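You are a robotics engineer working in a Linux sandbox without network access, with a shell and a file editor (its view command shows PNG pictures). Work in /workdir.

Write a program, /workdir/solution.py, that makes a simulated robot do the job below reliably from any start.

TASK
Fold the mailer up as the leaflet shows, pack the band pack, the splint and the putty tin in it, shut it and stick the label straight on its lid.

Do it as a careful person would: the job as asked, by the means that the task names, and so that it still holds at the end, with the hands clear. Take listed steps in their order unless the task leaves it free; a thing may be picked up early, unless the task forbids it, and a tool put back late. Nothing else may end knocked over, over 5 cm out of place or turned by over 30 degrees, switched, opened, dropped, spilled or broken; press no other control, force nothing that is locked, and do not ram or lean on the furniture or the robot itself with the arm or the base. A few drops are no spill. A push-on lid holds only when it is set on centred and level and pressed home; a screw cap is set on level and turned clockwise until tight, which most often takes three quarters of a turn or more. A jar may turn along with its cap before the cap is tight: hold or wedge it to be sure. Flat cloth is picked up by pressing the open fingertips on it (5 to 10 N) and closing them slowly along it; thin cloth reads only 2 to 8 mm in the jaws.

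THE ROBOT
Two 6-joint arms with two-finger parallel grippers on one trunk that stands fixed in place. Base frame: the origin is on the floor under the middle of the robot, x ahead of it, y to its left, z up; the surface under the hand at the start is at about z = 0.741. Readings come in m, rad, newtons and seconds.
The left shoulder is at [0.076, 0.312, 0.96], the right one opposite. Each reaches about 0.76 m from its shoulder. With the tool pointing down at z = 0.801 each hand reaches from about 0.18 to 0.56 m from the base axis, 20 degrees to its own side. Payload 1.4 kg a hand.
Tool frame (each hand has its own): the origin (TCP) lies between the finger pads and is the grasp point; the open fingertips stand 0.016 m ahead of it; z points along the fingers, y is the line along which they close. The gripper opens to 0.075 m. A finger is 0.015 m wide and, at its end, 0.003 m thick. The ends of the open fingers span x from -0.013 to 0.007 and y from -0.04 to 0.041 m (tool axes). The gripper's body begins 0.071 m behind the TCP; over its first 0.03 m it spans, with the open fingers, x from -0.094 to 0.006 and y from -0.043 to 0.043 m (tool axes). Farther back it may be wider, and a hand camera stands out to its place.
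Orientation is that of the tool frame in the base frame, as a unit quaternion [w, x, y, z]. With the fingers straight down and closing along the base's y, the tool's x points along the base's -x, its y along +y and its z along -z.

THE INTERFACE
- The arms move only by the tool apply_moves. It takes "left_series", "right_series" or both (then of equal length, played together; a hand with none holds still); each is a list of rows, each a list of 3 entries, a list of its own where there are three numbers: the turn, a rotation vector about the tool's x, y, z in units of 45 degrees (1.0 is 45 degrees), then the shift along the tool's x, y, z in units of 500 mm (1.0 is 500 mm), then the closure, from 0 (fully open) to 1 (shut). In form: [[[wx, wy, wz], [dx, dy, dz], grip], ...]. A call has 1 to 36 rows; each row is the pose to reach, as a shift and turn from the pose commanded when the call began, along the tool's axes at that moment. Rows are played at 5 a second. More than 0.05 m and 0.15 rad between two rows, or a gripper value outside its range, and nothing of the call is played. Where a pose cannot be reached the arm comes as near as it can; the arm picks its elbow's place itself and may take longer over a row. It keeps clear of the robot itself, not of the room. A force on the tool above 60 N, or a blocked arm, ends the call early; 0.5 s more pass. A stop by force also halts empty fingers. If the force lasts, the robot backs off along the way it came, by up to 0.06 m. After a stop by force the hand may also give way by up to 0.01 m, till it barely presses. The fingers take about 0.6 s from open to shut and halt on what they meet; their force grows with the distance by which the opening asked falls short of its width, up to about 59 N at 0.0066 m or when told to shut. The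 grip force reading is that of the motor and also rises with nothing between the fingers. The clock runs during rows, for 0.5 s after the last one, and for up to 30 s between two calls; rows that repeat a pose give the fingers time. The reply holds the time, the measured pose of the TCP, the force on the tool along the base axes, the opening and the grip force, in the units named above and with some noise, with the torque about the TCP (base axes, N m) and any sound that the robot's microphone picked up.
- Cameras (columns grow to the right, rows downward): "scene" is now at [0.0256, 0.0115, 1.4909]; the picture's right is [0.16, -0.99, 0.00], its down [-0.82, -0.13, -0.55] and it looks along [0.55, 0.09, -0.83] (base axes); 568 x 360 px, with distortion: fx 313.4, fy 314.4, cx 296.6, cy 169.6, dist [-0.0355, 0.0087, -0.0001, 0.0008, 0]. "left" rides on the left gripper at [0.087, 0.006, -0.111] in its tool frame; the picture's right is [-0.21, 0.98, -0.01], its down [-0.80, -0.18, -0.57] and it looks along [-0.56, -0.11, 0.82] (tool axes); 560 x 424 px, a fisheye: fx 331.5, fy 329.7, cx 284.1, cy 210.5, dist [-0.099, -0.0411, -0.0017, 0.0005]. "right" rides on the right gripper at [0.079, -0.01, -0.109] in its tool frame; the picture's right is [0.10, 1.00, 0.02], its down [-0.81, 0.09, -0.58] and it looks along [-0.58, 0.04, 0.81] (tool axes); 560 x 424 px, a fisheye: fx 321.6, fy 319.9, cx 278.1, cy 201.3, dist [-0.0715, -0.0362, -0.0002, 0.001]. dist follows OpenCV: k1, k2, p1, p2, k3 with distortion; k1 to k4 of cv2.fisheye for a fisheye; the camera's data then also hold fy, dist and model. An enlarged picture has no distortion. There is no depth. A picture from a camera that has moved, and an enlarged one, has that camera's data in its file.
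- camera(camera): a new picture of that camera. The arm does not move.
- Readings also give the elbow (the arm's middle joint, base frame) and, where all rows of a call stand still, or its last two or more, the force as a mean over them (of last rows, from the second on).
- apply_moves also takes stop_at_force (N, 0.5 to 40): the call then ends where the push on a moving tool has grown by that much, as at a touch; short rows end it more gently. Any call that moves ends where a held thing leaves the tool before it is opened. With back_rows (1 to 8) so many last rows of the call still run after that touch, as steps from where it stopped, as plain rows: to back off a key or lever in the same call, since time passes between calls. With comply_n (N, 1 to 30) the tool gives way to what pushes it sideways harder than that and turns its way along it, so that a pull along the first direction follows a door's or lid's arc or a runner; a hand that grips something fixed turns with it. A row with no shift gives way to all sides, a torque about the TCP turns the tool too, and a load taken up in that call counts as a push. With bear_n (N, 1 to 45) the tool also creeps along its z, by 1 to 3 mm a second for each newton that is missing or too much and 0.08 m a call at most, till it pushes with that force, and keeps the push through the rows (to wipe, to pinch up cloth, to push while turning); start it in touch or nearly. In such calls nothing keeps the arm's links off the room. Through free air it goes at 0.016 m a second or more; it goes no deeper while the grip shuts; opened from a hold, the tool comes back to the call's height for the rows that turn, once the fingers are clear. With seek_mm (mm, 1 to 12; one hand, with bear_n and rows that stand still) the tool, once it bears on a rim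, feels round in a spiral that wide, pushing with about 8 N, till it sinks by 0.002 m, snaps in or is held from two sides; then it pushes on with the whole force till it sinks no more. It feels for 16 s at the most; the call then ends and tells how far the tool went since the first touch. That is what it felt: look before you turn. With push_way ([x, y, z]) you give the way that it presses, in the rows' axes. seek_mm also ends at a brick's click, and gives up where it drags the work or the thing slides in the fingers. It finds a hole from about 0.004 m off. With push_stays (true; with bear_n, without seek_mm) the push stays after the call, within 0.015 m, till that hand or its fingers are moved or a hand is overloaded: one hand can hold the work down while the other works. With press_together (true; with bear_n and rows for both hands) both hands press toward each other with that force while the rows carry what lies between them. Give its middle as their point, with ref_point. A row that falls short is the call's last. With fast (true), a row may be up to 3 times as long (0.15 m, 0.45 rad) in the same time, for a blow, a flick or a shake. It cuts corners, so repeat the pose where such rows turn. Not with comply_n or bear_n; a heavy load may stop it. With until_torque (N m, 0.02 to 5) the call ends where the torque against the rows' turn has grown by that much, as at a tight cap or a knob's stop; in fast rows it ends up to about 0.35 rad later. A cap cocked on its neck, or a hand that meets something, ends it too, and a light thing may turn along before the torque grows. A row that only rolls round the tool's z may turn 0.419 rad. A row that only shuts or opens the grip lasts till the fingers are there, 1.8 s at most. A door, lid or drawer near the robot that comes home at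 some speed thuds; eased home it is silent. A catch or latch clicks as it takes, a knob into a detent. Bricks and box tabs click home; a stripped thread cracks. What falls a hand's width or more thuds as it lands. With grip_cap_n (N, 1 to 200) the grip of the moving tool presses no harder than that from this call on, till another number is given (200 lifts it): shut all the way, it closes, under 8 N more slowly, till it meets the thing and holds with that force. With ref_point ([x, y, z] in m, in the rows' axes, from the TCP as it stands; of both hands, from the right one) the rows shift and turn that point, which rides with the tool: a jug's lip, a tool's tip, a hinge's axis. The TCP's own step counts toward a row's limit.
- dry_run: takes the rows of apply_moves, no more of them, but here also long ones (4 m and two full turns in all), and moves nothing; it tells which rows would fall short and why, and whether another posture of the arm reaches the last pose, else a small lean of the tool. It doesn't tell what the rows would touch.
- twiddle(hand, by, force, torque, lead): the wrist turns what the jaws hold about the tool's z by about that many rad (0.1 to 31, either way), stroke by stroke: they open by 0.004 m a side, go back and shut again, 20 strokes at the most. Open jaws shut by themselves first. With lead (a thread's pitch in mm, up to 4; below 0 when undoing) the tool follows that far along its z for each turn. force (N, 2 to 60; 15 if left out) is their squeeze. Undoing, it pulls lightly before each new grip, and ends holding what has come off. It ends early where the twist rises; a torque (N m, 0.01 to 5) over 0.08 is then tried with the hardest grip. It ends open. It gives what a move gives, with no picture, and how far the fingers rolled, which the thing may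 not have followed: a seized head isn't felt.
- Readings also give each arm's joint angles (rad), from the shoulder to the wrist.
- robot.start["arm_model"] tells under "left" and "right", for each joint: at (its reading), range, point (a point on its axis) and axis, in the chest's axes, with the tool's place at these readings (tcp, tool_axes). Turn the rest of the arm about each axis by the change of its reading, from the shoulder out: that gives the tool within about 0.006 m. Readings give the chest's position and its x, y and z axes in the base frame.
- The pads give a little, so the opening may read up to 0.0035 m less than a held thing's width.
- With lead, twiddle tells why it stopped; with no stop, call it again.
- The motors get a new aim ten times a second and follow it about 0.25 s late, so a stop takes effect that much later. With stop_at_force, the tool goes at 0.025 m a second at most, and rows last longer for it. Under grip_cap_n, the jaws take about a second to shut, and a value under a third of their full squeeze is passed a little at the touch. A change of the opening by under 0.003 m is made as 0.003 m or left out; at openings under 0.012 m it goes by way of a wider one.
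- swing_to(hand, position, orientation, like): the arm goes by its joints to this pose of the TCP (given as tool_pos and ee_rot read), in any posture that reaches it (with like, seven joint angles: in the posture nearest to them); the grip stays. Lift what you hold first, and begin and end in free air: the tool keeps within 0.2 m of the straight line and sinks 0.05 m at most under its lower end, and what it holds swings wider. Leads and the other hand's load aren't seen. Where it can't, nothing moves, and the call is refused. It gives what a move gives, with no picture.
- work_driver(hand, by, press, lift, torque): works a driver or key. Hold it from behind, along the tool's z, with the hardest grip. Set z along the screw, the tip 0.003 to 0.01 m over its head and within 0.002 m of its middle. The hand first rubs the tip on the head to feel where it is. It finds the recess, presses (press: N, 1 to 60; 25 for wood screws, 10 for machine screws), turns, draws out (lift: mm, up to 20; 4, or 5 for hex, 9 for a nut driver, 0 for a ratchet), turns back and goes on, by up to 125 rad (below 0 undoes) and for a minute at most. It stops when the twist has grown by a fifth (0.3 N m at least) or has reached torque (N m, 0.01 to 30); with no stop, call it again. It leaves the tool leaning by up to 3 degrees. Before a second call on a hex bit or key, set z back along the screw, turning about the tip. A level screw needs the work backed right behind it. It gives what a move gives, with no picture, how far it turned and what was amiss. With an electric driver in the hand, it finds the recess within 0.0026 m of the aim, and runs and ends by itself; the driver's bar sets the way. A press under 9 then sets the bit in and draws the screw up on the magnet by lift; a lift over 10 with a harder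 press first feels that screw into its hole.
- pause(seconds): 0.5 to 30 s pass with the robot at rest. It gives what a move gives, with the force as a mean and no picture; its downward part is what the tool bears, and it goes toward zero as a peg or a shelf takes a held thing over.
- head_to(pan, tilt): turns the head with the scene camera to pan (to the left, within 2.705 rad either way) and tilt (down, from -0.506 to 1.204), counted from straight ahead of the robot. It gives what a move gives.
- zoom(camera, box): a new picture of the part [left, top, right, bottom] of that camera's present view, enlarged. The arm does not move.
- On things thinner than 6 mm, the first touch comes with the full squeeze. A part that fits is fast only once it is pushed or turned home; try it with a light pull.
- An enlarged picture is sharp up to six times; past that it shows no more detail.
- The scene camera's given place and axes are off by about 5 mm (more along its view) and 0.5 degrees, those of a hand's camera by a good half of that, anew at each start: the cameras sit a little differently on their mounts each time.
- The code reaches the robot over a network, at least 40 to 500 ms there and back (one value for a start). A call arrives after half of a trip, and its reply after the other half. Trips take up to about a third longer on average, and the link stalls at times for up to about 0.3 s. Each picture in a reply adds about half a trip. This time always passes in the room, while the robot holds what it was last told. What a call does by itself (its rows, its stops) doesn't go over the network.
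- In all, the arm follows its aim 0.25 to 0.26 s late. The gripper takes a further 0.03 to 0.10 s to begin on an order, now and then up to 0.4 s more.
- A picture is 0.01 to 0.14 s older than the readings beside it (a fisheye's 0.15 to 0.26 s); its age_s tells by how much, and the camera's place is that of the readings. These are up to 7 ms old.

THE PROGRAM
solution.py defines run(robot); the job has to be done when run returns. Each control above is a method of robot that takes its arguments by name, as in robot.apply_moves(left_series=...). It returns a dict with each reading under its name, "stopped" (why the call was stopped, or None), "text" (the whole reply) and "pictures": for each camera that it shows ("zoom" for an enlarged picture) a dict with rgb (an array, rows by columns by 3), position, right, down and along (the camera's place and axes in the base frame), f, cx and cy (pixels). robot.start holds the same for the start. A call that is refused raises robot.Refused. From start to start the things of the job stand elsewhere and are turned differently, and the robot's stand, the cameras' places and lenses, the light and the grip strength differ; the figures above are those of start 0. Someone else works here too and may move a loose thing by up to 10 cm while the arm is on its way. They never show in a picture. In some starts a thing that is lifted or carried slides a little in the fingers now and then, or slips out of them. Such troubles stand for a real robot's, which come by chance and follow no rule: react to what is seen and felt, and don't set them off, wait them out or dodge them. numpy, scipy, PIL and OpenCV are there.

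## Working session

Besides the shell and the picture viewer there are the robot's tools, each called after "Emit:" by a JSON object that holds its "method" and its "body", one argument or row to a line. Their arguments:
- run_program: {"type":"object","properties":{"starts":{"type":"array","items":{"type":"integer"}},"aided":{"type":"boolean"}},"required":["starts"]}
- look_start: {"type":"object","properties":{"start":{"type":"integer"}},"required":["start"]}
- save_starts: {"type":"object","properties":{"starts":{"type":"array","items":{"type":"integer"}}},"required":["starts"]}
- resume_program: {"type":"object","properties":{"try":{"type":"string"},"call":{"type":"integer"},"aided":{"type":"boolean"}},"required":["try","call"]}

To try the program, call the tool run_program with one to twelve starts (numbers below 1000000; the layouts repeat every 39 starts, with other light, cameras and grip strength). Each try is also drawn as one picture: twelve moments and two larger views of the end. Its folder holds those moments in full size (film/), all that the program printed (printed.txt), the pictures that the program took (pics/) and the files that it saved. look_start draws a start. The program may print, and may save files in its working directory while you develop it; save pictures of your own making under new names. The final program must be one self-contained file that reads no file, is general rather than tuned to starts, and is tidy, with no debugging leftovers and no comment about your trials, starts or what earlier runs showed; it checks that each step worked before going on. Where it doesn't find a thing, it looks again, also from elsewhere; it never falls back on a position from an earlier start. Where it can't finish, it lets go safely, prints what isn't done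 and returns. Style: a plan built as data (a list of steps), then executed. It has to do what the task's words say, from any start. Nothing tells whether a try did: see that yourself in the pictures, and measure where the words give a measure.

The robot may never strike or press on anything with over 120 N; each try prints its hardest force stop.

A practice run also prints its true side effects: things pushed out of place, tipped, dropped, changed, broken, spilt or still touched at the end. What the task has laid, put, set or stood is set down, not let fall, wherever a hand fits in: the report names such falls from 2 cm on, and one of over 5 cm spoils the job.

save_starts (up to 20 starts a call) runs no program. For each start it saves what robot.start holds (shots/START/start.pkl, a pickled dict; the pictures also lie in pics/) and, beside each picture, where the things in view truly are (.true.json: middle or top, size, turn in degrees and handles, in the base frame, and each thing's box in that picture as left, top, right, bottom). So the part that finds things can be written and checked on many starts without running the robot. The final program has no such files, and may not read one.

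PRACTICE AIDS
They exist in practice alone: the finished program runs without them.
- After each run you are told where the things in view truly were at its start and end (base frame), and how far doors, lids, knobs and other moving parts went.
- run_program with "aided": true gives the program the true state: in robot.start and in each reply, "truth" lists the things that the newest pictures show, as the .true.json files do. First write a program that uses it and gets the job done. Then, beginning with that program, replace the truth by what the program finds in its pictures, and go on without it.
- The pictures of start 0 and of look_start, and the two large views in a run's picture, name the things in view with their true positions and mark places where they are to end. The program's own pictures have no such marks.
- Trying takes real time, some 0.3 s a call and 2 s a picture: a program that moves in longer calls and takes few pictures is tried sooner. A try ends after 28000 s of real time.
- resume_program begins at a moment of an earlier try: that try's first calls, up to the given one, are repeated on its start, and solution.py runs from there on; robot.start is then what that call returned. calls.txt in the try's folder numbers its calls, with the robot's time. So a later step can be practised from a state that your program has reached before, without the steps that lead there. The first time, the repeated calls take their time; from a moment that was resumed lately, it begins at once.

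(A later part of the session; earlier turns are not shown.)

```bash
cd /workdir && cat src/fold.py
```

```text
# ---------------------------------------------------------------- strokes that fold

LEANS = (42, 30, 18, 8)
BACK_EARS = ("left back ear", "right back ear")


def side_of(panel):
    return SIDE[panel.split()[0]]


def ear_prising(ear, push):
    """Stops that raise a flat ear: a finger lands beside its edge, pushes on it and takes it up by friction."""
    out = side_of(ear) * EX
    hinge, crease, tilts = 100 * out + 87 * EY, np.cross(out, EZ), np.tile(np.arange(-42, 43, 7), 2)
    # The pad's lowest corner has to lead: else it is a ramp that rides over the card.
    turns = (rot(np.outer(np.sign(tilts), EZ) * -9 * DEG) @ rot(-crease * 12 * DEG) @ rot(np.outer(tilts, out) * DEG)
             @ np.repeat([axes(-EZ, crease), axes(-EZ, -crease)], len(tilts) // 2, 0))

    def stop(angle, reach, push=0.0, up=0.0, height=0.0, speed=0.08):
        return touch(hinge + rot(crease * angle * DEG) @ out * reach + EZ * height, EZ, lambda _: (tilts / 40) ** 2,
                     out, turns, closure=0, force=up * EZ - push * rot(crease * 0.7 * angle * DEG) @ out,
                     without=(ear,), speed=speed, grasps=np.arange(len(turns)))

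    return ([stop(0, 65, height=18), stop(0, 65), stop(0, 65, 0, -4), stop(0, 58, 7, -4, speed=0.035),
             stop(0, 58, push, -2, speed=0.04), stop(0, 58, push, 0, speed=0.02)]
            + [stop(angle, 58, push, min(1.5, angle / 8), speed=0.01 + angle / 2000) for angle in range(8, 41, 8)]
            + [stop(32, 59, speed=0.15), stop(25, 75)])


def by_handle(hand, handle, angles, opening=0, along=20):
    """A stop that pinches a raised ear, or the standing front wall so far from its middle (mm), or is about to.

    Fingers that are open wide can come at an ear more steeply than it stands.
    """
    if handle == "front":
        spot, ways = (SIDE[hand] * along, -98), 90 + SIDE[hand] * np.arange(-10, 61, 10)
        bends = np.clip((88, 82), min(88, angles[handle]), angles[handle] + 14)
    else:
        spot, ways = (side_of(handle) * 134, 88), 90 + side_of(handle) * np.arange(50, 131, 10)
        bends = np.clip((57, 69) if opening > 44 else (45, 57, 69), 42, max(42, angles[handle] + opening / 2 - 8) if opening else 90)
    return astride(handle, *spot, angles, bends, ways, closure=closure_for(opening), speed=0.05)


def tipping(hand, handle, crease, angles):
    """Stops that take the mailer by a handle and bend a crease whose far side stays on the table."""
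    lying, last = ("floor", 15) if crease == PANELS[handle][0] else (crease, 2)
    return pinching([by_handle(hand, handle, {**angles, crease: angle, "lying": lying}, 0 if angle else 44, 40)
                     for angle in (0, 10, 20, 30, *np.linspace(40 if handle == "front" else 46, last, 6))])


def crease_push(panel, angles, radius, length=200):
    """About the force that holds a panel at its angle, at a distance (mm) from a crease of some length."""
    return folded(angles)[panel][:3, 2] * (0.45 + 0.006 * angles[panel]) * length / radius


def eased(stops):
    """The same stops backwards, with the push fading out."""
    return [replace(stop, force=np.array(stop.force) * share)
            for stop, share in zip(stops[::-1], np.linspace(0.7, 0, len(stops)))]


def back_lifting(ear, angles):
    """Stops that lift one end of the mailer by its ear, bend that flat again and turn the back wall up by it."""
    s, far, now = side_of(ear), OTHER[ear.split()[0]], angles["back"]

    def stop(tilt, angle, *bends):
        then = {**angles, **side_angles(far, 0, tilt), "back": angle, "lying": f"{far} inner"}
        return astride(ear, s * 134, 90, then, bends, 90 + s * np.arange(75, 101, 5), closure=closure_for(0 if tilt else 44))

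    return pinching([stop(*station) for station in (
        (0, now, 42), (10, now, 25, 35), (22, now, 0, 10), (33, now, -14), (42, now, -26), (36, 25, -5, 5), (30, 50, 0, 8),
        (30, 75, 0, 8), (30, 102, 0, 8), (25, 78, 0, 8), (16, 58, 5), (8, 48, 9))])


def back_pressing(hand, now, over):
    """Stops that bend the standing back wall far over with shut fingers, so that it springs back upright."""
    def stop(angle, off=0):
        angles = {"back": angle, "lid": min(2, 1.9 * (155 - angle))}  # the lid comes to lie on the front wall
        x, y = np.interp(angle, (55, 100), (80, 25)), np.interp(angle, (45, 90, 135), (185, 150, 134))
        return behind("lid", SIDE[hand] * x, y, angles, near(2, (-SIDE[hand], 0, -1), 75), off, speed=0.05,
                      force=crease_push("back", angles, y - 62) * np.clip((angle - now) / 50, 0, 1),
                      without=(f"{hand} wing",) if angle < 80 else ())

    way = [stop(now, 25)] + [stop(angle) for angle in np.linspace(now, over, 6)]
    return way + eased([stop(92, 28)] + [stop(angle) for angle in np.linspace(92, over, 5)[:-1]])


def leaning(out, lean, skews=(-12, 0, 12)):
    """Orientations whose fingers close across a crease and lean outward from it, with their costs."""
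    crease, tilts = np.cross(out, EZ), np.tile(np.arange(-56, 57, 8), 2)
    turns = (rot(-crease * lean * DEG) @ rot(np.outer(tilts, out) * DEG)
             @ np.repeat([axes(-EZ, crease), axes(-EZ, -crease)], len(tilts) // 2, 0))
    return (np.vstack([rot(EZ * skew * DEG) @ turns for skew in skews]),
            np.concatenate([(tilts / 45) ** 2 + abs(skew) / 30 for skew in skews]))


def rearing(panel, edge, out, way, back, lean, length, depth):
    """Stops that put a leaning finger under the raised edge of a panel and take it through a list of creases.

    back: the creases on the way back, as the card follows the finger. length: of the crease; depth: of the finger, in mm.
    """
    crease, (turns, costs) = np.cross(out, EZ), leaning(out, lean)
    costs += ((42 - lean) / 45) ** 2

    def stop(angles, off=0.0, high=0.0):
        place, slope = folded(angles)[panel], sum(angles.values())
        point = apply(place, np.array([*edge, 0]) * MM) / MM - depth * rot(crease * max(slope, 90 - lean) * DEG) @ out
        point = np.maximum(point, (-np.inf, -np.inf, 1)) + off * out + high * EZ
        rise = min(90 - slope, lean + 12) * DEG
        size = (0.45 + 0.006 * max(angles.values())) * length / np.interp(slope + lean, (70, 90), (40, 46))
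        size *= np.clip((slope - sum(way[0].values())) / 20, 0, 1) / math.sin(slope * DEG + rise)
        return touch(point, EZ if slope < 40 else -place[:3, 2], lambda _: costs, out, turns, angles=angles,
                     force=size * (EZ * math.sin(rise) - out * math.cos(rise)), without=tuple(angles), speed=0.05,
                     closure=closure_for(np.interp(slope, (60, 120), (75, 23 + depth))))

    clear = depth * math.sin(lean * DEG)
    return ([stop(way[0], clear + 14, 22), stop(way[0], clear + 8)] + [stop(angles) for angles in way]
            + eased([stop(back[-1], 20, 5)] + [stop(angles) for angles in back[::-1]]))


def front_turning(x, now, over, lean):
    way, back = np.linspace(now, over, 9), np.linspace(over, 0.62 * (over - 8), 5)[1:]
    return rearing("front", (x, -124.5), -EY, *([{"front": a} for a in part] for part in (way, back)), lean, 200, 17)


def ear_turning(ear, angles, over):
    """Stops that swing an ear far into the box with shut fingers."""
    hand, wall, _ = ear.split()
    now = angles[ear]

    def stop(angle, off=0):
        then = {**angles, ear: angle}
        y = np.interp(angle, (0, 70, 130), (73, 79, 71)) * (1 if wall == "back" else -1)
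        return behind(ear, SIDE[hand] * 146, y, then, near(2, (-SIDE[hand], 0.2, -1.2), 60),
                      off, force=crease_push(ear, then, 46, 57) * np.clip((angle - now) / 50, 0, 1), speed=0.05)

    way = [stop(now, 16)] + [stop(angle) for angle in np.linspace(now, over, 7)]
    return way + eased([stop(75, 20)] + [stop(angle) for angle in np.linspace(75, over, 5)[:-1]])


def ear_pressing(ear, angles):
    """Stops that set shut fingertips across an ear's top edge and draw it down to the floor: its wall stands upright."""
    hand, wall, _ = ear.split()
    turns = TURNS[(np.abs(TURNS[:, 0, 0]) > 0.75) & (np.abs(TURNS[:, 2, 0]) < 0.2) & (TURNS[:, 2, 2] < -0.5)]

    def stop(angle, high=0.0, press=0.0):
        place = folded({**angles, wall: angle})[ear]
        point = apply(place, np.array([SIDE[hand] * 125, 120 if wall == "back" else -120, 1.5]) * MM) / MM
        return touch(point + high * EZ, EZ, both(near(2, -EZ, 70), near(0, EX, 45, True)), None, turns, angles={wall: angle}, force=-press * EZ,
                     without=(ear,), speed=0.04, grasps=np.arange(len(turns)))

    now = angles[wall]
    return [stop(now, 22), stop(now, 0, 2), stop(now, 0, 6), stop(92, 0, 8), stop(88, 3), stop(86, 25)]


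def side_panels(hand):
    return tuple(f"{hand} {name}" for name in ("outer", "top", "inner", "front ear", "back ear"))


def side_angles(hand, outer, rolled):
    """The creases of a side wall whose inner part is rolled so far."""
    top = np.interp(rolled, (0, 55, 100, 150, 180), (0, 38, 70, 85, 85))
    return dict(zip(side_panels(hand), (outer, top, rolled - top)))


def side_rolling(hand, y, angles):
    """Stops that roll the inner wall over with one finger, while the other bears up the outer wall."""
    s, outer, inner = SIDE[hand], f"{hand} outer", f"{hand} inner"
    now = np.minimum([angles[outer], rolled(angles, hand)], (84, 135))

    def stop(raised, rolled, off=0):
        then = {**side_angles(hand, raised, rolled), "back": 93}
        places = folded(then)
        high, radius = np.interp(rolled, (100, 150), (48, 26)), np.interp(raised + rolled, (110, 190, 240), (36, 48, 46))
        point = apply(places[inner], np.array([s * (173.1 + radius), y, -off]) * MM) / MM
        span = point - apply(places[outer], np.array([s * (103.2 + high), y, 0]) * MM) / MM
        turns, costs = leaning(s * EX, min(50, math.atan2(span[2], -s * span[0]) / DEG), (0,))
        share = np.clip((raised - now[0]) / (88 - now[0]), 0, 1)
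        return touch(point, -places[inner][:3, 2], lambda _: costs, -s * EX, turns, angles=then, speed=0.04,
                     closure=closure_for(min(66, np.linalg.norm(span) + off)), without=side_panels(hand),
                     force=-share * np.array([s * np.interp(rolled, (100, 150), (1.2, 2.6)), 0,
                                              np.interp(raised + rolled, (110, 180), (0, 3.2))]))

    upright = 88, np.clip(now[1], 100, 140)
    way = [*np.linspace(now, upright, 4), *np.linspace(upright, (89, 150), 4)[1:]]
    return [stop(*now, 20)] + [stop(*pair) for pair in way]


def side_seating(hand, *stations):
    """Stops with the jaws astride the rolled wall, so far down that the palm can press on its ridge."""
    s, turns = SIDE[hand], axes((0.04 * SIDE[hand], 0.71, -0.7), (0.03 * SIDE[hand], -1, -1))[None]
    return [touch((s * x, y, z), -s * EX, None, -s * EX, turns, angles={**side_angles(hand, 90, 180), "back": 92}, speed=0.05,
                  closure=closure_for(opening), without=side_panels(hand) + ("tuck",), force=(s * push, 0.15 * press, -press),
                  at=PALM if press > 5 else TIP) for x, y, z, opening, push, press in stations]


def side_raising(hand, angles, lean):
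    outer, roll = angles[f"{hand} outer"], rolled(angles, hand)
    way = [(outer, roll), *np.linspace((outer + 10, roll + 10), (86, roll + 25), 5), (88, 70)]
    back = np.linspace((88, 60), (46, 36), 4)
    return rearing(f"{hand} inner", (SIDE[hand] * 233.7, 0), SIDE[hand] * EX,
                   *([side_angles(hand, *pair) for pair in part] for part in (way, back)), lean, 75, 28)


# ---------------------------------------------------------------- steps that fold

def bend_over(bench, stroke, dwell=8):
    """Plays a stroke, staying a while before its last five stops, so that the crease takes the bend."""
    bench.play(stroke[:-5])
    bench.settle(stroke[:-5])
    bench.rig.wait(dwell)
    bench.play(stroke[-5:])
    bench.angles.update(stroke.stops[-1].angles)


def handle_of(bench):
    return "front" if bench.angles["front"] > 45 else max(BACK_EARS, key=bench.angles.get)


def begin_at_ear(bench, ears, stops_for):
    """Pins the back wall down and begins the best stroke that either hand can make at one of these ears."""
    found = []
    for ear, hand in product(ears, HANDS):
        beside = apply(bench.mailer, np.array([side_of(ear) * 172, 87, 0]) * MM)
        spots = [(-side_of(ear) * x, 90) for x in (40, 60, 80)]
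        if bench.inland(beside) > 0.01 and distances(*bench.things.values())[cells(beside)] > 0.03:
            with contextlib.suppress(Trouble):
                stroke = bench.plan(hand, *stops_for(ear))
                bench.pinning(spots, stroke, press=25)
                found.append((stroke.cost + (hand not in ear), spots, stroke))
    if not found:
        raise Trouble("no hand can get at an ear")
    _, spots, stroke = min(found, key=lambda entry: entry[0])
    bench.hold(spots, stroke, press=25)
    return bench.begin(stroke)


def prise_ear(bench, attempt):
    stroke = begin_at_ear(bench, BACK_EARS, lambda ear: [ear_prising(ear, 7 + attempt % 3)])
    bench.angles[stroke.stops[0].without[0]] = 18
    bench.play(stroke[:-2])
    bench.rig.wait(2)
    bench.play(stroke[-2:])


def raise_ear(bench, attempt):
    ear = max(BACK_EARS, key=bench.angles.get)
    way, back = ([{ear: angle} for angle in np.linspace(*part)] for part in ((bench.angles[ear], 72, 5), (66, 40, 4)))
    choices = [rearing(ear, (side_of(ear) * 157, 87), side_of(ear) * EX, way, back, lean, 57, 17) for lean in LEANS]
    bend_over(bench, begin_at_ear(bench, [ear], lambda _: choices), 3)


def crease_wall(bench, attempt, wall, spots):
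    """Gives a flat wall its first bend by the mailer's handle, so that a finger can get under it."""
    handle = handle_of(bench)
    hand = OTHER[wall.split()[0]] if handle == "front" else handle.split()[0]
    stroke = bench.plan(hand, tipping(hand, handle, wall, bench.angles))
    bench.hold([(-SIDE[hand] * x, y) for x, y in spots], stroke, press=20)
    with bench.pinch(stroke) as rest:
        bench.angles[wall] = 12
        bench.play(rest[:-5])
        bench.rig.wait(4)
        bench.play(rest[-5:])


def raise_front(bench, attempt, over):
    stroke = bench.plan("left", *(front_turning(-32, bench.angles["front"], over + 5 * bool(attempt), lean) for lean in LEANS))
    bench.hold([(x, 25) for x in (20, 40, 60, 120)], stroke, press=27)
    bend_over(bench, bench.begin(stroke))


def lift_back(bench, attempt):
    ear = max(BACK_EARS, key=bench.angles.get)
    hand = ear.split()[0]
    stroke = bench.plan(hand, back_lifting(ear, bench.angles))
    bench.hold([(-SIDE[hand] * x, y) for x, y in ((198, -15), (210, -30))], stroke)
    with bench.pinch(stroke) as rest:
        bench.angles.update({ear: 1, "back": 48, **side_angles(OTHER[hand], 1, 10)})
        for part in (rest[:4], rest[4:8]):
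            bench.play(part)
            bench.rig.wait(5)
        bench.play(rest[8:])


def raise_back(bench, attempt):
    stroke = bench.plan("left", back_pressing("left", bench.angles["back"], 161 + 5 * bool(attempt)))
    bench.hold([(135, -15), (150, -15)], stroke, press=27)
    bend_over(bench, bench.begin(stroke))


def fold_ear(bench, attempt, ear):
    hand = ear.split()[0]
    stroke = bench.plan(hand, ear_turning(ear, bench.angles, 142))
    bench.hold([(-SIDE[hand] * x, 0) for x in (30, 55, 75)], stroke, press=14)
    bend_over(bench, bench.begin(stroke), 5)


def raise_side(bench, attempt, hand):
    stroke = bench.plan(hand, *(side_raising(hand, bench.angles, lean) for lean in LEANS))
    bench.hold([(-SIDE[hand] * x, 0) for x in (25, 45)], stroke, press=18)
    bend_over(bench, bench.begin(stroke), 5)


def clamp_front(bench, stroke):
    """Holds the tray down by its front wall, for the other hand's stroke."""
    hand, angles = OTHER[stroke.hand], bench.angles
    grasps = [astride("front", SIDE[hand] * x, -96, angles, [angles["front"]], 90 + SIDE[hand] * np.arange(0, 51, 10))
              for x in (0, 20, 40, 55, 68)]
    bench.clamp(hand, bench.holding_pose(hand, either(pinching(grasps)), [stroke], 18), 18)


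def hold_tray(bench, stroke):
    """Holds the tray down by its floor, or where there is no room for that, by its front wall."""
    try:
        bench.hold([(-SIDE[stroke.hand] * x, y) for x in (45, 25, 5) for y in (0, 25, -20)], stroke, press=12)
    except Trouble:
        clamp_front(bench, stroke)


def stand_walls(bench):
    """Draws sagging front and back walls upright by their ears, which else stand too high for the side walls."""
    sagging = [wall for wall in ("front", "back") if bench.angles[wall] < 84.5 and "left side" not in bench.achieved]
    for wall in sagging:
        stroke = bench.plan("right", ear_pressing(f"right {wall} ear", bench.angles))
        hold_tray(bench, stroke)
        bench.play(bench.begin(stroke)[:-2])
        bench.rig.wait(3)
        bench.play(stroke[-2:])
        bench.angles[wall] = 86
    if sagging:
        bench.step_back()
        find_mailer(bench)


def seat_side(bench, hand):
    """Nips the rolled wall flat, keeps it so with a light grip and presses on its ridge ever harder, till its tabs click."""
    rig = bench.rig
    for presses in ((1, 10, 16, 20, 24, 28), (1, 18, 26, 32, 38)):
        for press, stop in zip(presses, side_seating(hand, *((100, 23, 17, 0, 0, press) for press in presses))):
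            bench.play(Stroke(hand, [stop], bench.mailer @ stop.poses))
            for _ in range(5 if press == 1 else 0):
                for cap, seconds in ((200, 2), (5, 0.5)):
                    rig.grip(hand, 1, grip_cap_n=cap)
                    rig.wait(seconds)
                if bench.arms[hand].opening < 10 * MM:
                    break
            if "click" in rig.heard or bench.arms[hand].opening > 13 * MM:
                return


def lock_side(bench, attempt, hand):
    stand_walls(bench)
    way_in = side_seating(hand, (89, 21, 20, 31, -1, 4), (95, 22, 18, 19, 1, 1), (100, 23, 18, 0, 2, 1))
    way_out = side_seating(hand, (100, 23, 19, 9, 0, 0), (95, 23, 19, 18, 1, 0), (82, 20, 30, 44, 0, 0), (78, 12, 100, 70, 0, 0))
    stroke = bench.plan(hand, side_rolling(hand, 16, bench.angles) + way_in + way_out)
    if f"{OTHER[hand]} side" in bench.achieved:
        clamp_front(bench, stroke)
    else:
        bench.hold([(-SIDE[hand] * x, y) for x in (25, 45, 10) for y in (0, 25)], stroke, press=18)
    bench.rig.heard = ""
    try:
        bench.play(bench.begin(stroke)[:-len(way_out)])
        with contextlib.suppress(Trouble):
            seat_side(bench, hand)
        bench.play(stroke[-len(way_out):])
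        bench.rig.grip(hand, stroke.stops[-1].closure, grip_cap_n=200)
    finally:
        bench.seen.update(side_angles(hand, 52, 105))
        bench.angles.update(side_angles(hand, 90, 178))
        if "click" in bench.rig.heard:
            bench.achieved.add(f"{hand} side")
```

```bash
cd /workdir && sh p.sh <<'E'
import glob
for d in sorted(glob.glob('/workdir/runs/166_*')):
  run=d.split('/')[-1]
  for k in range(5):
    try: b=rsnap(run,'stand the front',k)
    except IndexError: break
    if k: b.mailer=level(.395,.04,b.mailer[2,3],-90*DEG)
    b.whim*=0
    try:
        st=b.plan("left", *(front_turning(-32, b.angles["front"], 161+5*bool(k), lean) for lean in LEANS))
        T=b.pinning([(x, 25) for x in (20, 40, 60, 120)], st, press=27)
        ok=[]
        for x in (20,40,60,80):
          for y in (25,45):
            try: b.pinning([(x,y)],st,press=27);ok.append((x,y))
            except Trouble: pass
        print(run,k,pstr(b.mailer),'F%.0f B%.0f lid%.0f'%(b.angles['front'],b.angles['back'],b.angles['lid']),apply(inverse(b.mailer)@T,TIP)*1e3,'z',st.poses[3][:3,2]*10,st.poses[10][:3,2]*10,ok)
    except Trouble as e: print(run,k,e)
E
```

```text
166_start313 0 [398 20 743] -92 F67 B86 lid-12 [120 25 6] z [7 -0 -7] [7 -0 -7] [(80, 25), (80, 45)]
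166_start313 1 [395 40 743] -90 F71 B79 lid-8 [120 25 6] z [7 0 -7] [7 0 -7] [(60, 45), (80, 25), (80, 45)]
166_start313 2 [395 40 743] -90 F71 B75 lid-9 [120 25 6] z [7 0 -7] [7 0 -7] [(40, 45), (60, 25), (60, 45), (80, 25), (80, 45)]
166_start313 3 [395 40 743] -90 F70 B74 lid-9 [120 25 6] z [7 0 -7] [7 0 -7] [(40, 45), (60, 25), (60, 45), (80, 25), (80, 45)]
166_start316 0 [362 95 751] -91 F79 B88 lid4 [120 25 9] z [5 -0 -9] [5 -0 -9] [(80, 25)]
166_start327 0 [393 39 733] -90 F82 B90 lid2 [120 25 6] z [7 -0 -7] [7 -0 -7] [(80, 45)]
166_start328 0 [389 21 731] -91 F78 B91 lid2 [120 25 6] z [7 -0 -7] [7 -0 -7] [(80, 25), (80, 45)]
166_start329 0 [394 38 743] -91 F79 B90 lid1 [120 25 6] z [7 -0 -7] [7 -0 -7] [(80, 45)]
166_start331 0 [399 39 735] -91 F67 B96 lid-7 [120 25 7] z [7 -0 -7] [7 -0 -7] []
166_start334 0 [397 42 740] -90 F80 B86 lid2 [120 25 6] z [7 -0 -7] [7 -0 -7] [(80, 25), (80, 45)]
166_start334 1 [395 40 740] -90 F67 B70 lid-1 [120 25 5] z [7 0 -7] [7 0 -7] []
166_start334 2 [395 40 740] -90 F73 B69 lid1 [120 25 8] z [7 0 -7] [7 0 -7] []
166_start336 0 [390 42 756] -90 F79 B91 lid1 [120 25 6] z [7 -0 -7] [7 -0 -7] [(80, 25), (80, 45)]
166_start338 0 [402 10 755] -90 F79 B91 lid1 [120 25 6] z [7 -0 -7] [7 -0 -7] [(80, 25), (80, 45)]
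166_start341 0 [395 39 740] -90 F80 B89 lid2 [120 25 6] z [7 -0 -7] [7 -0 -7] [(80, 45)]
166_start342 0 [386 40 735] -90 F79 B87 lid2 [120 25 6] z [7 0 -7] [7 0 -7] [(80, 45)]
```

```bash
cd /workdir && python3 - <<'E'
import sys;sys.path.insert(0,'tools')
from ed import *
sub('src/fold.py','''    stroke = bench.plan("left", *(front_turning(-32, bench.angles["front"], over + 5 * bool(attempt), lean) for lean in LEANS))
    bench.hold([(x, 25) for x in (20, 40, 60, 120)], stroke, press=27)
    bend_over(bench, bench.begin(stroke))
''','''    """The push comes as near to the hand that holds the mailer as there is room, so that the mailer does not swivel."""
    for x, spots in ((-32, ((20, 25), (40, 25), (60, 25))), (-6, ((120, 18), (120, 25))), (-32, ((120, 18), (120, 25)))):
        with contextlib.suppress(Trouble):
            stroke = bench.plan("left", *(front_turning(x, bench.angles["front"], over + 5 * bool(attempt), lean) for lean in LEANS))
            bench.pinning(spots, stroke, press=27)
            break
    else:
        raise Trouble("the hands have no room at the front wall")
    bench.hold(spots, stroke, press=27)
    bend_over(bench, bench.begin(stroke))
''')
E
sh b.sh; sh p.sh <<'E'
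import glob
def hold(b,spots,st,press):
    T=b.pinning(spots,st,press=press);raise Trouble(f"pin {apply(inverse(b.mailer)@T,TIP)*1e3} push {apply(inverse(b.mailer)@st.poses[8],TIP)*1e3} gap {b.room('right',other=(np.vstack([st.poses,b.pushed(st)]),0)).from_other_arm(T[None],1)*1e3}")
Bench.hold=hold
for d in sorted(glob.glob('/workdir/runs/166_*')):
  run=d.split('/')[-1];o=[]
  for what,over in (('lift the front',137),('stand the front',161)):
    try: b=rsnap(run,what,0)
    except IndexError: break
    b.whim*=0
    try: raise_front(b,0,over)
    except Trouble as e: o.append(e.args[0])
  print(run,*o)
E
```

```text
166_start313 pin [20 25 5] push [-32 -30 59] gap [16] pin [120 18 6] push [-6 -13 48] gap [12]
166_start316 pin [60 25 5] push [-32 -27 50] gap [16] pin [120 18 5] push [-6 -9 43] gap [29]
166_start327 pin [20 25 6] push [-32 -28 54] gap [10] pin [120 18 6] push [-6 -11 46] gap [12]
166_start328 pin [20 25 5] push [-32 -30 59] gap [11] pin [120 18 6] push [-6 -11 46] gap [12]
166_start329 pin [20 25 5] push [-32 -30 59] gap [17] pin [120 18 6] push [-6 -11 46] gap [12]
166_start331 pin [20 25 6] push [-32 -28 54] gap [14] pin [120 18 6] push [-6 -13 48] gap [12]
166_start334 pin [20 25 5] push [-32 -30 59] gap [17] pin [120 18 6] push [-6 -11 46] gap [12]
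166_start336 pin [20 25 5] push [-32 -30 59] gap [16] pin [120 18 5] push [-6 -11 46] gap [25]
166_start338 pin [20 25 5] push [-32 -30 59] gap [15] pin [120 18 5] push [-6 -11 46] gap [23]
166_start340
166_start341 pin [20 25 6] push [-32 -30 59] gap [17] pin [120 18 6] push [-6 -11 46] gap [12]
166_start342 pin [20 25 5] push [-32 -30 59] gap [17] pin [120 18 6] push [-6 -11 46] gap [12]
```

```bash
cd /workdir && sed -n '/#460\]/,/bend the lid/p' runs/166_start334/log.txt | cut -c1-200; sh s.sh 166_start334 "stand the front" "pack the band" | cut -c1-260
```

```text
STEP [1140s #460] pack the band pack (0) cpu 95
   >> [1157s] stopped in row 7 (right hand): the held thing left the tool; the commanded pose is now the measured one  
PRINT Could not pack the band pack: the band pack is not between the fingers @pack>carry>feel.
  SEEN [1170s] [424 43 740] -90 err[-8 2] 0.6 c[96] 0s |
STEP [1170s #481] pack the band pack (1) cpu 96
  ITEM band pack [484 -246 740] 64 err[-7 5] 0.7 size[81 48 19] [81 48 19] tilt 0 in [289 62 0] 154
  CARRY band pack [484 -246 740] 64 to [429 96 749] -0
  SEEN [1207s] [424 43 740] -90 err[-8 2] 0.6 c[96] 0s |
  ITEM band pack [429 95 743] -1 err[-6 3] 0.2 size[75 44 17] [81 48 19] tilt 0 in [-52 4 3] 90
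  SEEN [1207s] [424 43 740] -90 err[-8 2] 0.6 c[97] 0s |
STEP [1207s #504] pack the splint (0) cpu 98
  CARRY splint [597 389 740] 115 to [429 -12 748] 172
  SEEN [1242s] [425 45 740] -90 err[-8 2] 0.6 c[96] 0s |
  ITEM splint [427 -9 743] 177 err[-9 2] 1.9 size[74 44 19] [76 45 17] tilt 0 in [54 2 3] -93
  SEEN [1242s] [425 45 740] -90 err[-8 2] 0.6 c[96] 0s |
STEP [1242s #523] pack the putty tin (0) cpu 100
PRINT Could not pack the putty tin: the putty tin is not between the fingers @pack>carry>feel.
  SEEN [1265s] [425 45 740] -90 err[-8 2] 0.6 c[96] 0s |
STEP [1265s #536] pack the putty tin (1) cpu 101
  ITEM putty tin [414 389 740] -1 err[-10 -1] 64.5 size[50 50 18] [51 51 19] tilt 0 in [-344 -14 0] 90
  CARRY putty tin [414 389 740] -1 to [433 44 743] -0
  SEEN [1294s] [425 43 740] -90 err[-8 3] -0.3 c[97] 0s |
  ITEM putty tin [436 44 743] -2 err[-8 3] 61.5 size[49 49 18] [51 51 19] tilt 0 in [-1 11 3] 88
  SEEN [1294s] [425 43 740] -90 err[-8 3] -0.2 c[96] 0s |
STEP [1294s #555] bend the lid's wings (0) cpu 102
@#213] stand front wall up (0); MOVED mailer [13 0 -1] -4 ; F=85 B=85 Lbe=-11 Li=9 Rbe=-5
#229] turn in left back ear (0); F=85 B=81 Lbe=82 Li=8 Rbe=-5
#244] turn in left front ear (0); F=80 B=81 Lfe=88 Lbe=82 Li=8 Rbe=-5
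#258] turn in right back ear (0); F=80 B=75 Lfe=88(!84) Lbe=83 Li=8 Rbe=83
#271] turn in right front ear (0); F=80 B=75 Lfe=88 Lbe=83 Li=7 Rfe=87 Rbe=85
#286] crease left side (0); MOVED mailer [3 24 66] 0 ; MOVED mailer [-3 -24 -62] 0 ; MOVED mailer [0 0 -4] 0 pinch>let_go; F=86 B=75 lid=3 Lfe=87 Lbe=81 Lo=7 Li=9 Rfe=87 Rbe=84
#303] raise left side (0); F=83 B=75 Lfe=88(!84) Lbe=82 Lo=55 Li=30 Rfe=87 Rbe=83
#317] crease right side (0); MOVED mailer [-2 -24 66] 0 ; MOVED mailer [2 24 -63] 0 ; F=84 B=75 Lfe=87 Lbe=83 Lo=51 Li=29 Rfe=87 Rbe=82 Ro=9
#334] raise right side (0); MOVED mailer [2 6 0] 1 ; F=67 B=70 Lfe=86 Lbe=79 Lo=44(!50) Li=43(!31) Rfe=88 Rbe=83 Ro=54 Ri=16(!7) Rw=4
#350] stand front wall up (1); MOVED mailer [48 -11 0] -4 ; F=73 B=69 Lfe=83 Lbe=83 Lo=50 Li=36(!31) Rfe=88 Rbe=84 Ro=55 Ri=9 Rw=3
#366] stand front wall up (2); DRAG 3 to [393 39 740] -90; F=86 B=70 Lfe=87 Lbe=82 Lo=51 Li=31 Rfe=88 Rbe=83 Ro=56 Ri=8; MOVED mailer [18 -7 0] -11 ; F=86 B=70 Lfe=88 Lbe=84 Lo=52 Li=29 Rfe=88 Rbe=83 Ro=54 Ri=7
#395] lock left side (0); DRAG 2 to [410 40 740] -90; F=86 B=70 Lfe=87 Lbe=81 Lo=52 Li=28 Rfe=87 Rbe=83 Ro=57 Ri=5 Rw=3; F=86 B=84 lid=3 Lfe=86 Lbe=85 Lo=53(!48) Li=27 Rfe=88 Rbe=86 Ro=53 Ri=3; >> heard: click, click ; F=87 B=87 Lw=3 Rfe=88 Rbe=86 Ro=52 Ri=4
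#437] lock right side (0); MOVED mailer [3 4 -1] 2 ; >> heard: click, click ; ;
```

```bash
cd /workdir && sh b.sh clean && python3 - <<'E'
import ast,re,collections
s=open('solution.py').read();t=ast.parse(s)
names=collections.Counter(n.id for n in ast.walk(t) if isinstance(n,ast.Name) and isinstance(n.ctx,ast.Load))
attrs=collections.Counter(n.attr for n in ast.walk(t) if isinstance(n,ast.Attribute) and isinstance(n.ctx,ast.Load))
for n in ast.walk(t):
    if isinstance(n,(ast.FunctionDef,ast.ClassDef)) and not names[n.name] and not attrs[n.name]: print('def',n.name)
    if isinstance(n,(ast.Import,ast.ImportFrom)):
        for a in n.names:
            if not names[(a.asname or a.name)]: print('imp',a.name)
    if isinstance(n,ast.Name) and isinstance(n.ctx,ast.Store) and not names[n.id] and n.id!='_': print('var',n.id,n.lineno)
    if isinstance(n,ast.Attribute) and isinstance(n.ctx,ast.Store) and not attrs[n.attr]: print('attr',n.attr,n.lineno)
    if isinstance(n,ast.FunctionDef):
        used={m.id for m in ast.walk(n) if isinstance(m,ast.Name) and isinstance(m.ctx,ast.Load)}
        for a in n.args.args:
            if a.arg not in used and a.arg not in('attempt','self'): print('arg',n.name,a.arg)
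        for m in ast.walk(n):
            if isinstance(m,ast.Name) and isinstance(m.ctx,ast.Store) and m.id not in used and m.id!='_': print('local',n.name,m.id)
print(len(s.splitlines()),max(map(len,s.splitlines())),sum(len(l)>130 for l in s.splitlines()))
E
sh b.sh
```

```text
def run
def __init__
def __init__
def __init__
def __init__
def __init__
def __init__
def __getitem__
def __init__
def tip
var draws_back 948
var swing 949
var USUAL 1043
var SPREAD 1044
var bare 2312
var measure 2717
var tries 2721
var rehearsal 2722
attr reply 1117
attr reply 1122
2820 145 17
```

Emit:
{"method": "run_program", "body": {
  "starts": [340,331,344,345,346,349,323,351,356,358,369,374],
  "aided": true
}}

```text
start 340: the program ran to its end; ended at 1424 s after 601 calls; force stops 0; side effects: none; picture: runs/169_start340/film.png
truly, at the start (base frame, m): mailer middle [0.375, 0.031, 0.751], turned -97.0 degrees; band pack middle [0.611, 0.394, 0.758], turned -15.0 degrees; mailer inside top [0.379, 0.031, 0.752], turned -97.0 degrees; splint middle [0.452, 0.428, 0.759], turned -172.0 degrees; putty tin middle [0.455, -0.217, 0.759], turned -42.0 degrees; label middle [0.629, -0.185, 0.824], turned -84.0 degrees; mailer left front ear middle [0.299, 0.169, 0.751], turned to -0.0 degrees (shut 90.0, open 0.0); mailer left outer wall middle [0.391, 0.165, 0.751], turned to 0.0 degrees (shut 90.0, open 0.0); mailer front wall middle [0.283, 0.042, 0.751], turned to 0.0 degrees (shut 90.0, open 0.0); mailer left wall top middle [0.395, 0.2, 0.751], turned to 0.0 degrees (shut 90.0, open 0.0); mailer left inner wall middle [0.399, 0.234, 0.751], turned to 0.0 degrees (shut 90.0, open 0.0); mailer left back ear middle [0.481, 0.147, 0.751], turned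 to 0.0 degrees (shut 90.0, open 0.0); mailer right inner wall middle [0.35, -0.172, 0.751], turned to 0.0 degrees (shut 90.0, open 0.0); mailer back wall middle [0.467, 0.02, 0.751], turned to -0.0 degrees (shut 90.0, open 0.0); mailer right front ear middle [0.268, -0.084, 0.751], turned to -0.0 degrees (shut 90.0, open 0.0); mailer right wall top middle [0.354, -0.138, 0.751], turned to 0.0 degrees (shut 90.0, open 0.0)
truly, at the end (base frame, m): mailer middle [0.411, 0.03, 0.751], turned -89.0 degrees; splint middle [0.417, 0.089, 0.762], turned -178.0 degrees; label middle [0.412, 0.012, 0.813], turned -89.0 degrees; mailer left wall top middle [0.41, 0.131, 0.815], turned to 80.2 degrees (shut 90.0, open 0.0); mailer left front ear middle [0.375, 0.13, 0.781], turned to 89.5 degrees (shut 90.0, open 0.0); mailer left outer wall middle [0.41, 0.134, 0.783], turned to 89.6 degrees (shut 90.0, open 0.0); mailer left inner wall middle [0.41, 0.127, 0.784], turned to 99.0 degrees (shut 90.0, open 0.0); mailer left lid wing middle [0.41, 0.123, 0.788], turned to 89.1 degrees (shut 90.0, open 0.0); mailer right wall top middle [0.412, -0.07, 0.815], turned to 79.9 degrees (shut 90.0, open 0.0)
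truly, parts that move: mailer left front ear turns from 90 (shut) to 0 (open) degrees: -0 at the start, -39.5 to 145.1 on the way, 89.5 at the end; mailer left outer wall turns from 90 (shut) to 0 (open) degrees: 0 at the start, 0 to 90.9 on the way, 89.6 at the end; mailer front wall turns from 90 (shut) to 0 (open) degrees: 0 at the start, 0 to 151.2 on the way, 89.2 at the end; mailer left wall top turns from 90 (shut) to 0 (open) degrees: 0 at the start, 0 to 80.2 on the way, 80.2 at the end; mailer left inner wall turns from 90 (shut) to 0 (open) degrees: 0 at the start, 0 to 107.7 on the way, 99 at the end; mailer left back ear turns from 90 (shut) to 0 (open) degrees: 0 at the start, -35.5 to 143.2 on the way, 89.6 at the end; mailer right inner wall turns from 90 (shut) to 0 (open) degrees: 0 at the start, 0 to 108.7 on the way, 99.4 at the end; mailer back wall turns from 90 (shut) to 0 (open) degrees: -0 at the start, -0.6 to 149.6 on the way, 91.1 at the end

start 331: the program ran to its end; ended at 1608 s after 633 calls; force stops 0; side effects: none; picture: runs/169_start331/film.png
truly, at the start (base frame, m): mailer middle [0.377, -0.01, 0.736], turned -115.0 degrees; band pack middle [0.332, 0.357, 0.743], turned -116.0 degrees; mailer inside top [0.381, -0.012, 0.737], turned -115.0 degrees; splint middle [0.232, -0.329, 0.743], turned 60.0 degrees; putty tin middle [0.226, 0.34, 0.743], turned -111.0 degrees; label middle [0.539, -0.277, 0.809], turned -121.0 degrees; mailer left front ear middle [0.347, 0.144, 0.736], turned to -0.0 degrees (shut 90.0, open 0.0); mailer front wall middle [0.293, 0.029, 0.736], turned to 0.0 degrees (shut 90.0, open 0.0); mailer left outer wall middle [0.434, 0.113, 0.736], turned to 0.0 degrees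 (shut 90.0, open 0.0); mailer left wall top middle [0.448, 0.145, 0.736], turned to 0.0 degrees (shut 90.0, open 0.0); mailer right wall top middle [0.307, -0.164, 0.736], turned to 0.0 degrees (shut 90.0, open 0.0); mailer right outer wall middle [0.321, -0.133, 0.736], turned to 0.0 degrees (shut 90.0, open 0.0); mailer left inner wall middle [0.462, 0.176, 0.736], turned to 0.0 degrees (shut 90.0, open 0.0); mailer right inner wall middle [0.292, -0.195, 0.736], turned to 0.0 degrees (shut 90.0, open 0.0); mailer right front ear middle [0.241, -0.088, 0.736], turned to -0.0 degrees (shut 90.0, open 0.0); mailer right back ear middle [0.408, -0.164, 0.736], turned to 0.0 degrees (shut 90.0, open 0.0)
truly, at the end (base frame, m): mailer middle [0.424, 0.027, 0.736], turned -91.0 degrees; putty tin middle [0.429, 0.03, 0.746], turned -171.0 degrees; label middle [0.421, 0.015, 0.798], turned -90.0 degrees; label feeder middle [0.57, -0.297, 0.772], turned -121.0 degrees; mailer left wall top middle [0.426, 0.127, 0.799], turned to 80.3 degrees (shut 90.0, open 0.0); mailer left front ear middle [0.392, 0.128, 0.766], turned to 89.5 degrees (shut 90.0, open 0.0); mailer left outer wall middle [0.426, 0.13, 0.767], turned to 89.6 degrees (shut 90.0, open 0.0); mailer left inner wall middle [0.426, 0.123, 0.769], turned to 99.0 degrees (shut 90.0, open 0.0); mailer left lid wing middle [0.426, 0.119, 0.773], turned to 89.1 degrees (shut 90.0, open 0.0); mailer right wall top middle [0.421, -0.073, 0.799], turned to 80.4 degrees (shut 90.0, open 0.0)
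truly, parts that move: mailer left front ear turns from 90 (shut) to 0 (open) degrees: -0 at the start, -23 to 147.2 on the way, 89.5 at the end; mailer front wall turns from 90 (shut) to 0 (open) degrees: 0 at the start, 0 to 146.7 on the way, 89.3 at the end; mailer left outer wall turns from 90 (shut) to 0 (open) degrees: 0 at the start, -2.5 to 90.6 on the way, 89.6 at the end; mailer left wall top turns from 90 (shut) to 0 (open) degrees: 0 at the start, -0.1 to 80.3 on the way, 80.3 at the end; mailer right wall top turns from 90 (shut) to 0 (open) degrees: 0 at the start, 0 to 80.4 on the way, 80.4 at the end; mailer right outer wall turns from 90 (shut) to 0 (open) degrees: 0 at the start, 0 to 91.2 on the way, 89.6 at the end; mailer left inner wall turns from 90 (shut) to 0 (open) degrees: 0 at the start, 0 to 106.1 on the way, 99 at the end; mailer right inner wall turns from 90 (shut) to 0 (open) degrees: 0 at the start, 0 to 109.9 on the way, 98.9 at the end

start 344: the program ran to its end; ended at 1423 s after 696 calls; force stops 0; side effects: kit label is still touched; picture: runs/169_start344/film.png
truly, at the start (base frame, m): mailer middle [0.413, 0.141, 0.744], turned -103.0 degrees; band pack middle [0.432, -0.172, 0.752], turned -104.0 degrees; mailer inside top [0.417, 0.14, 0.746], turned -103.0 degrees; splint middle [0.351, 0.389, 0.752], turned 132.0 degrees; putty tin middle [0.448, 0.522, 0.751], turned -77.0 degrees; label middle [0.632, -0.123, 0.818], turned -67.0 degrees; mailer right front ear middle [0.294, 0.038, 0.744], turned to -0.0 degrees (shut 90.0, open 0.0); mailer right inner wall middle [0.366, -0.058, 0.744], turned to 0.0 degrees (shut 90.0, open 0.0); mailer right wall top middle [0.374, -0.024,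 0.744], turned to 0.0 degrees (shut 90.0, open 0.0); mailer right outer wall middle [0.382, 0.01, 0.744], turned to 0.0 degrees (shut 90.0, open 0.0); mailer left front ear middle [0.353, 0.286, 0.744], turned to -0.0 degrees (shut 90.0, open 0.0); mailer right back ear middle [0.473, -0.004, 0.744], turned to 0.0 degrees (shut 90.0, open 0.0); mailer front wall middle [0.323, 0.162, 0.744], turned to 0.0 degrees (shut 90.0, open 0.0); mailer left outer wall middle [0.444, 0.272, 0.744], turned to 0.0 degrees (shut 90.0, open 0.0); mailer left wall top middle [0.452, 0.306, 0.744], turned to 0.0 degrees (shut 90.0, open 0.0); mailer left inner wall middle [0.46, 0.34, 0.744], turned to 0.0 degrees (shut 90.0, open 0.0)
truly, at the end (base frame, m): mailer middle [0.406, 0.006, 0.744], turned -92.0 degrees; putty tin middle [0.416, 0.006, 0.754], turned -78.0 degrees; label middle [0.297, -0.448, 0.92], turned -179.0 degrees; mailer left wall top middle [0.41, 0.106, 0.808], turned to 78.7 degrees (shut 90.0, open 0.0); mailer right wall top middle [0.402, -0.095, 0.808], turned to 80.2 degrees (shut 90.0, open 0.0); mailer left outer wall middle [0.411, 0.109, 0.776], turned to 89.7 degrees (shut 90.0, open 0.0); mailer left inner wall middle [0.41, 0.102, 0.778], turned to 100.5 degrees (shut 90.0, open 0.0); mailer left lid wing middle [0.411, 0.098, 0.782], turned to 89.1 degrees (shut 90.0, open 0.0); mailer right outer wall middle [0.402, -0.098, 0.776], turned to 89.6 degrees (shut 90.0, open 0.0); mailer right inner wall middle [0.402, -0.091, 0.777], turned to 99.0 degrees (shut 90.0, open 0.0); mailer right back ear middle [0.435, -0.096, 0.774], turned to 89.6 degrees (shut 90.0, open 0.0)
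truly, parts that move: mailer right front ear turns from 90 (shut) to 0 (open) degrees: -0 at the start, -47.6 to 144.5 on the way, 89.5 at the end; mailer right inner wall turns from 90 (shut) to 0 (open) degrees: 0 at the start, 0 to 108.6 on the way, 99 at the end; mailer right wall top turns from 90 (shut) to 0 (open) degrees: 0 at the start, -0.2 to 80.2 on the way, 80.2 at the end; mailer right outer wall turns from 90 (shut) to 0 (open) degrees: 0 at the start, -1.9 to 90.7 on the way, 89.6 at the end; mailer left front ear turns from 90 (shut) to 0 (open) degrees: -0 at the start, -47.6 to 145.6 on the way, 89.6 at the end; mailer right back ear turns from 90 (shut) to 0 (open) degrees: 0 at the start, -33.8 to 140.5 on the way, 89.6 at the end; mailer front wall turns from 90 (shut) to 0 (open) degrees: 0 at the start, 0 to 153.2 on the way, 89.3 at the end; mailer left outer wall turns from 90 (shut) to 0 (open) degrees: 0 at the start, 0 to 91 on the way, 89.7 at the end

start 345: the program ran to its end; ended at 1371 s after 592 calls; force stops 0; side effects: none; picture: runs/169_start345/film.png
truly, at the start (base frame, m): mailer middle [0.432, 0.038, 0.736], turned -68.0 degrees; band pack middle [0.357, -0.244, 0.744], turned -30.0 degrees; mailer inside top [0.436, 0.039, 0.738], turned -68.0 degrees; splint middle [0.682, 0.315, 0.743], turned -12.0 degrees; putty tin middle [0.503, 0.366, 0.744], turned -48.0 degrees; label middle [0.548, -0.302, 0.81], turned -54.0 degrees; mailer right front ear middle [0.394, -0.114, 0.736], turned to -0.0 degrees (shut 90.0, open 0.0); mailer left front ear middle [0.3, 0.123, 0.736], turned to -0.0 degrees (shut 90.0, open 0.0); mailer right wall top middle [0.495, -0.12, 0.736], turned to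 0.0 degrees (shut 90.0, open 0.0); mailer right outer wall middle [0.482, -0.088, 0.736], turned to 0.0 degrees (shut 90.0, open 0.0); mailer right inner wall middle [0.507, -0.152, 0.736], turned to 0.0 degrees (shut 90.0, open 0.0); mailer left outer wall middle [0.383, 0.163, 0.736], turned to 0.0 degrees (shut 90.0, open 0.0); mailer left wall top middle [0.37, 0.196, 0.736], turned to 0.0 degrees (shut 90.0, open 0.0); mailer left inner wall middle [0.357, 0.228, 0.736], turned to 0.0 degrees (shut 90.0, open 0.0); mailer front wall middle [0.346, 0.004, 0.736], turned to 0.0 degrees (shut 90.0, open 0.0); mailer left back ear middle [0.471, 0.19, 0.736], turned to 0.0 degrees (shut 90.0, open 0.0)
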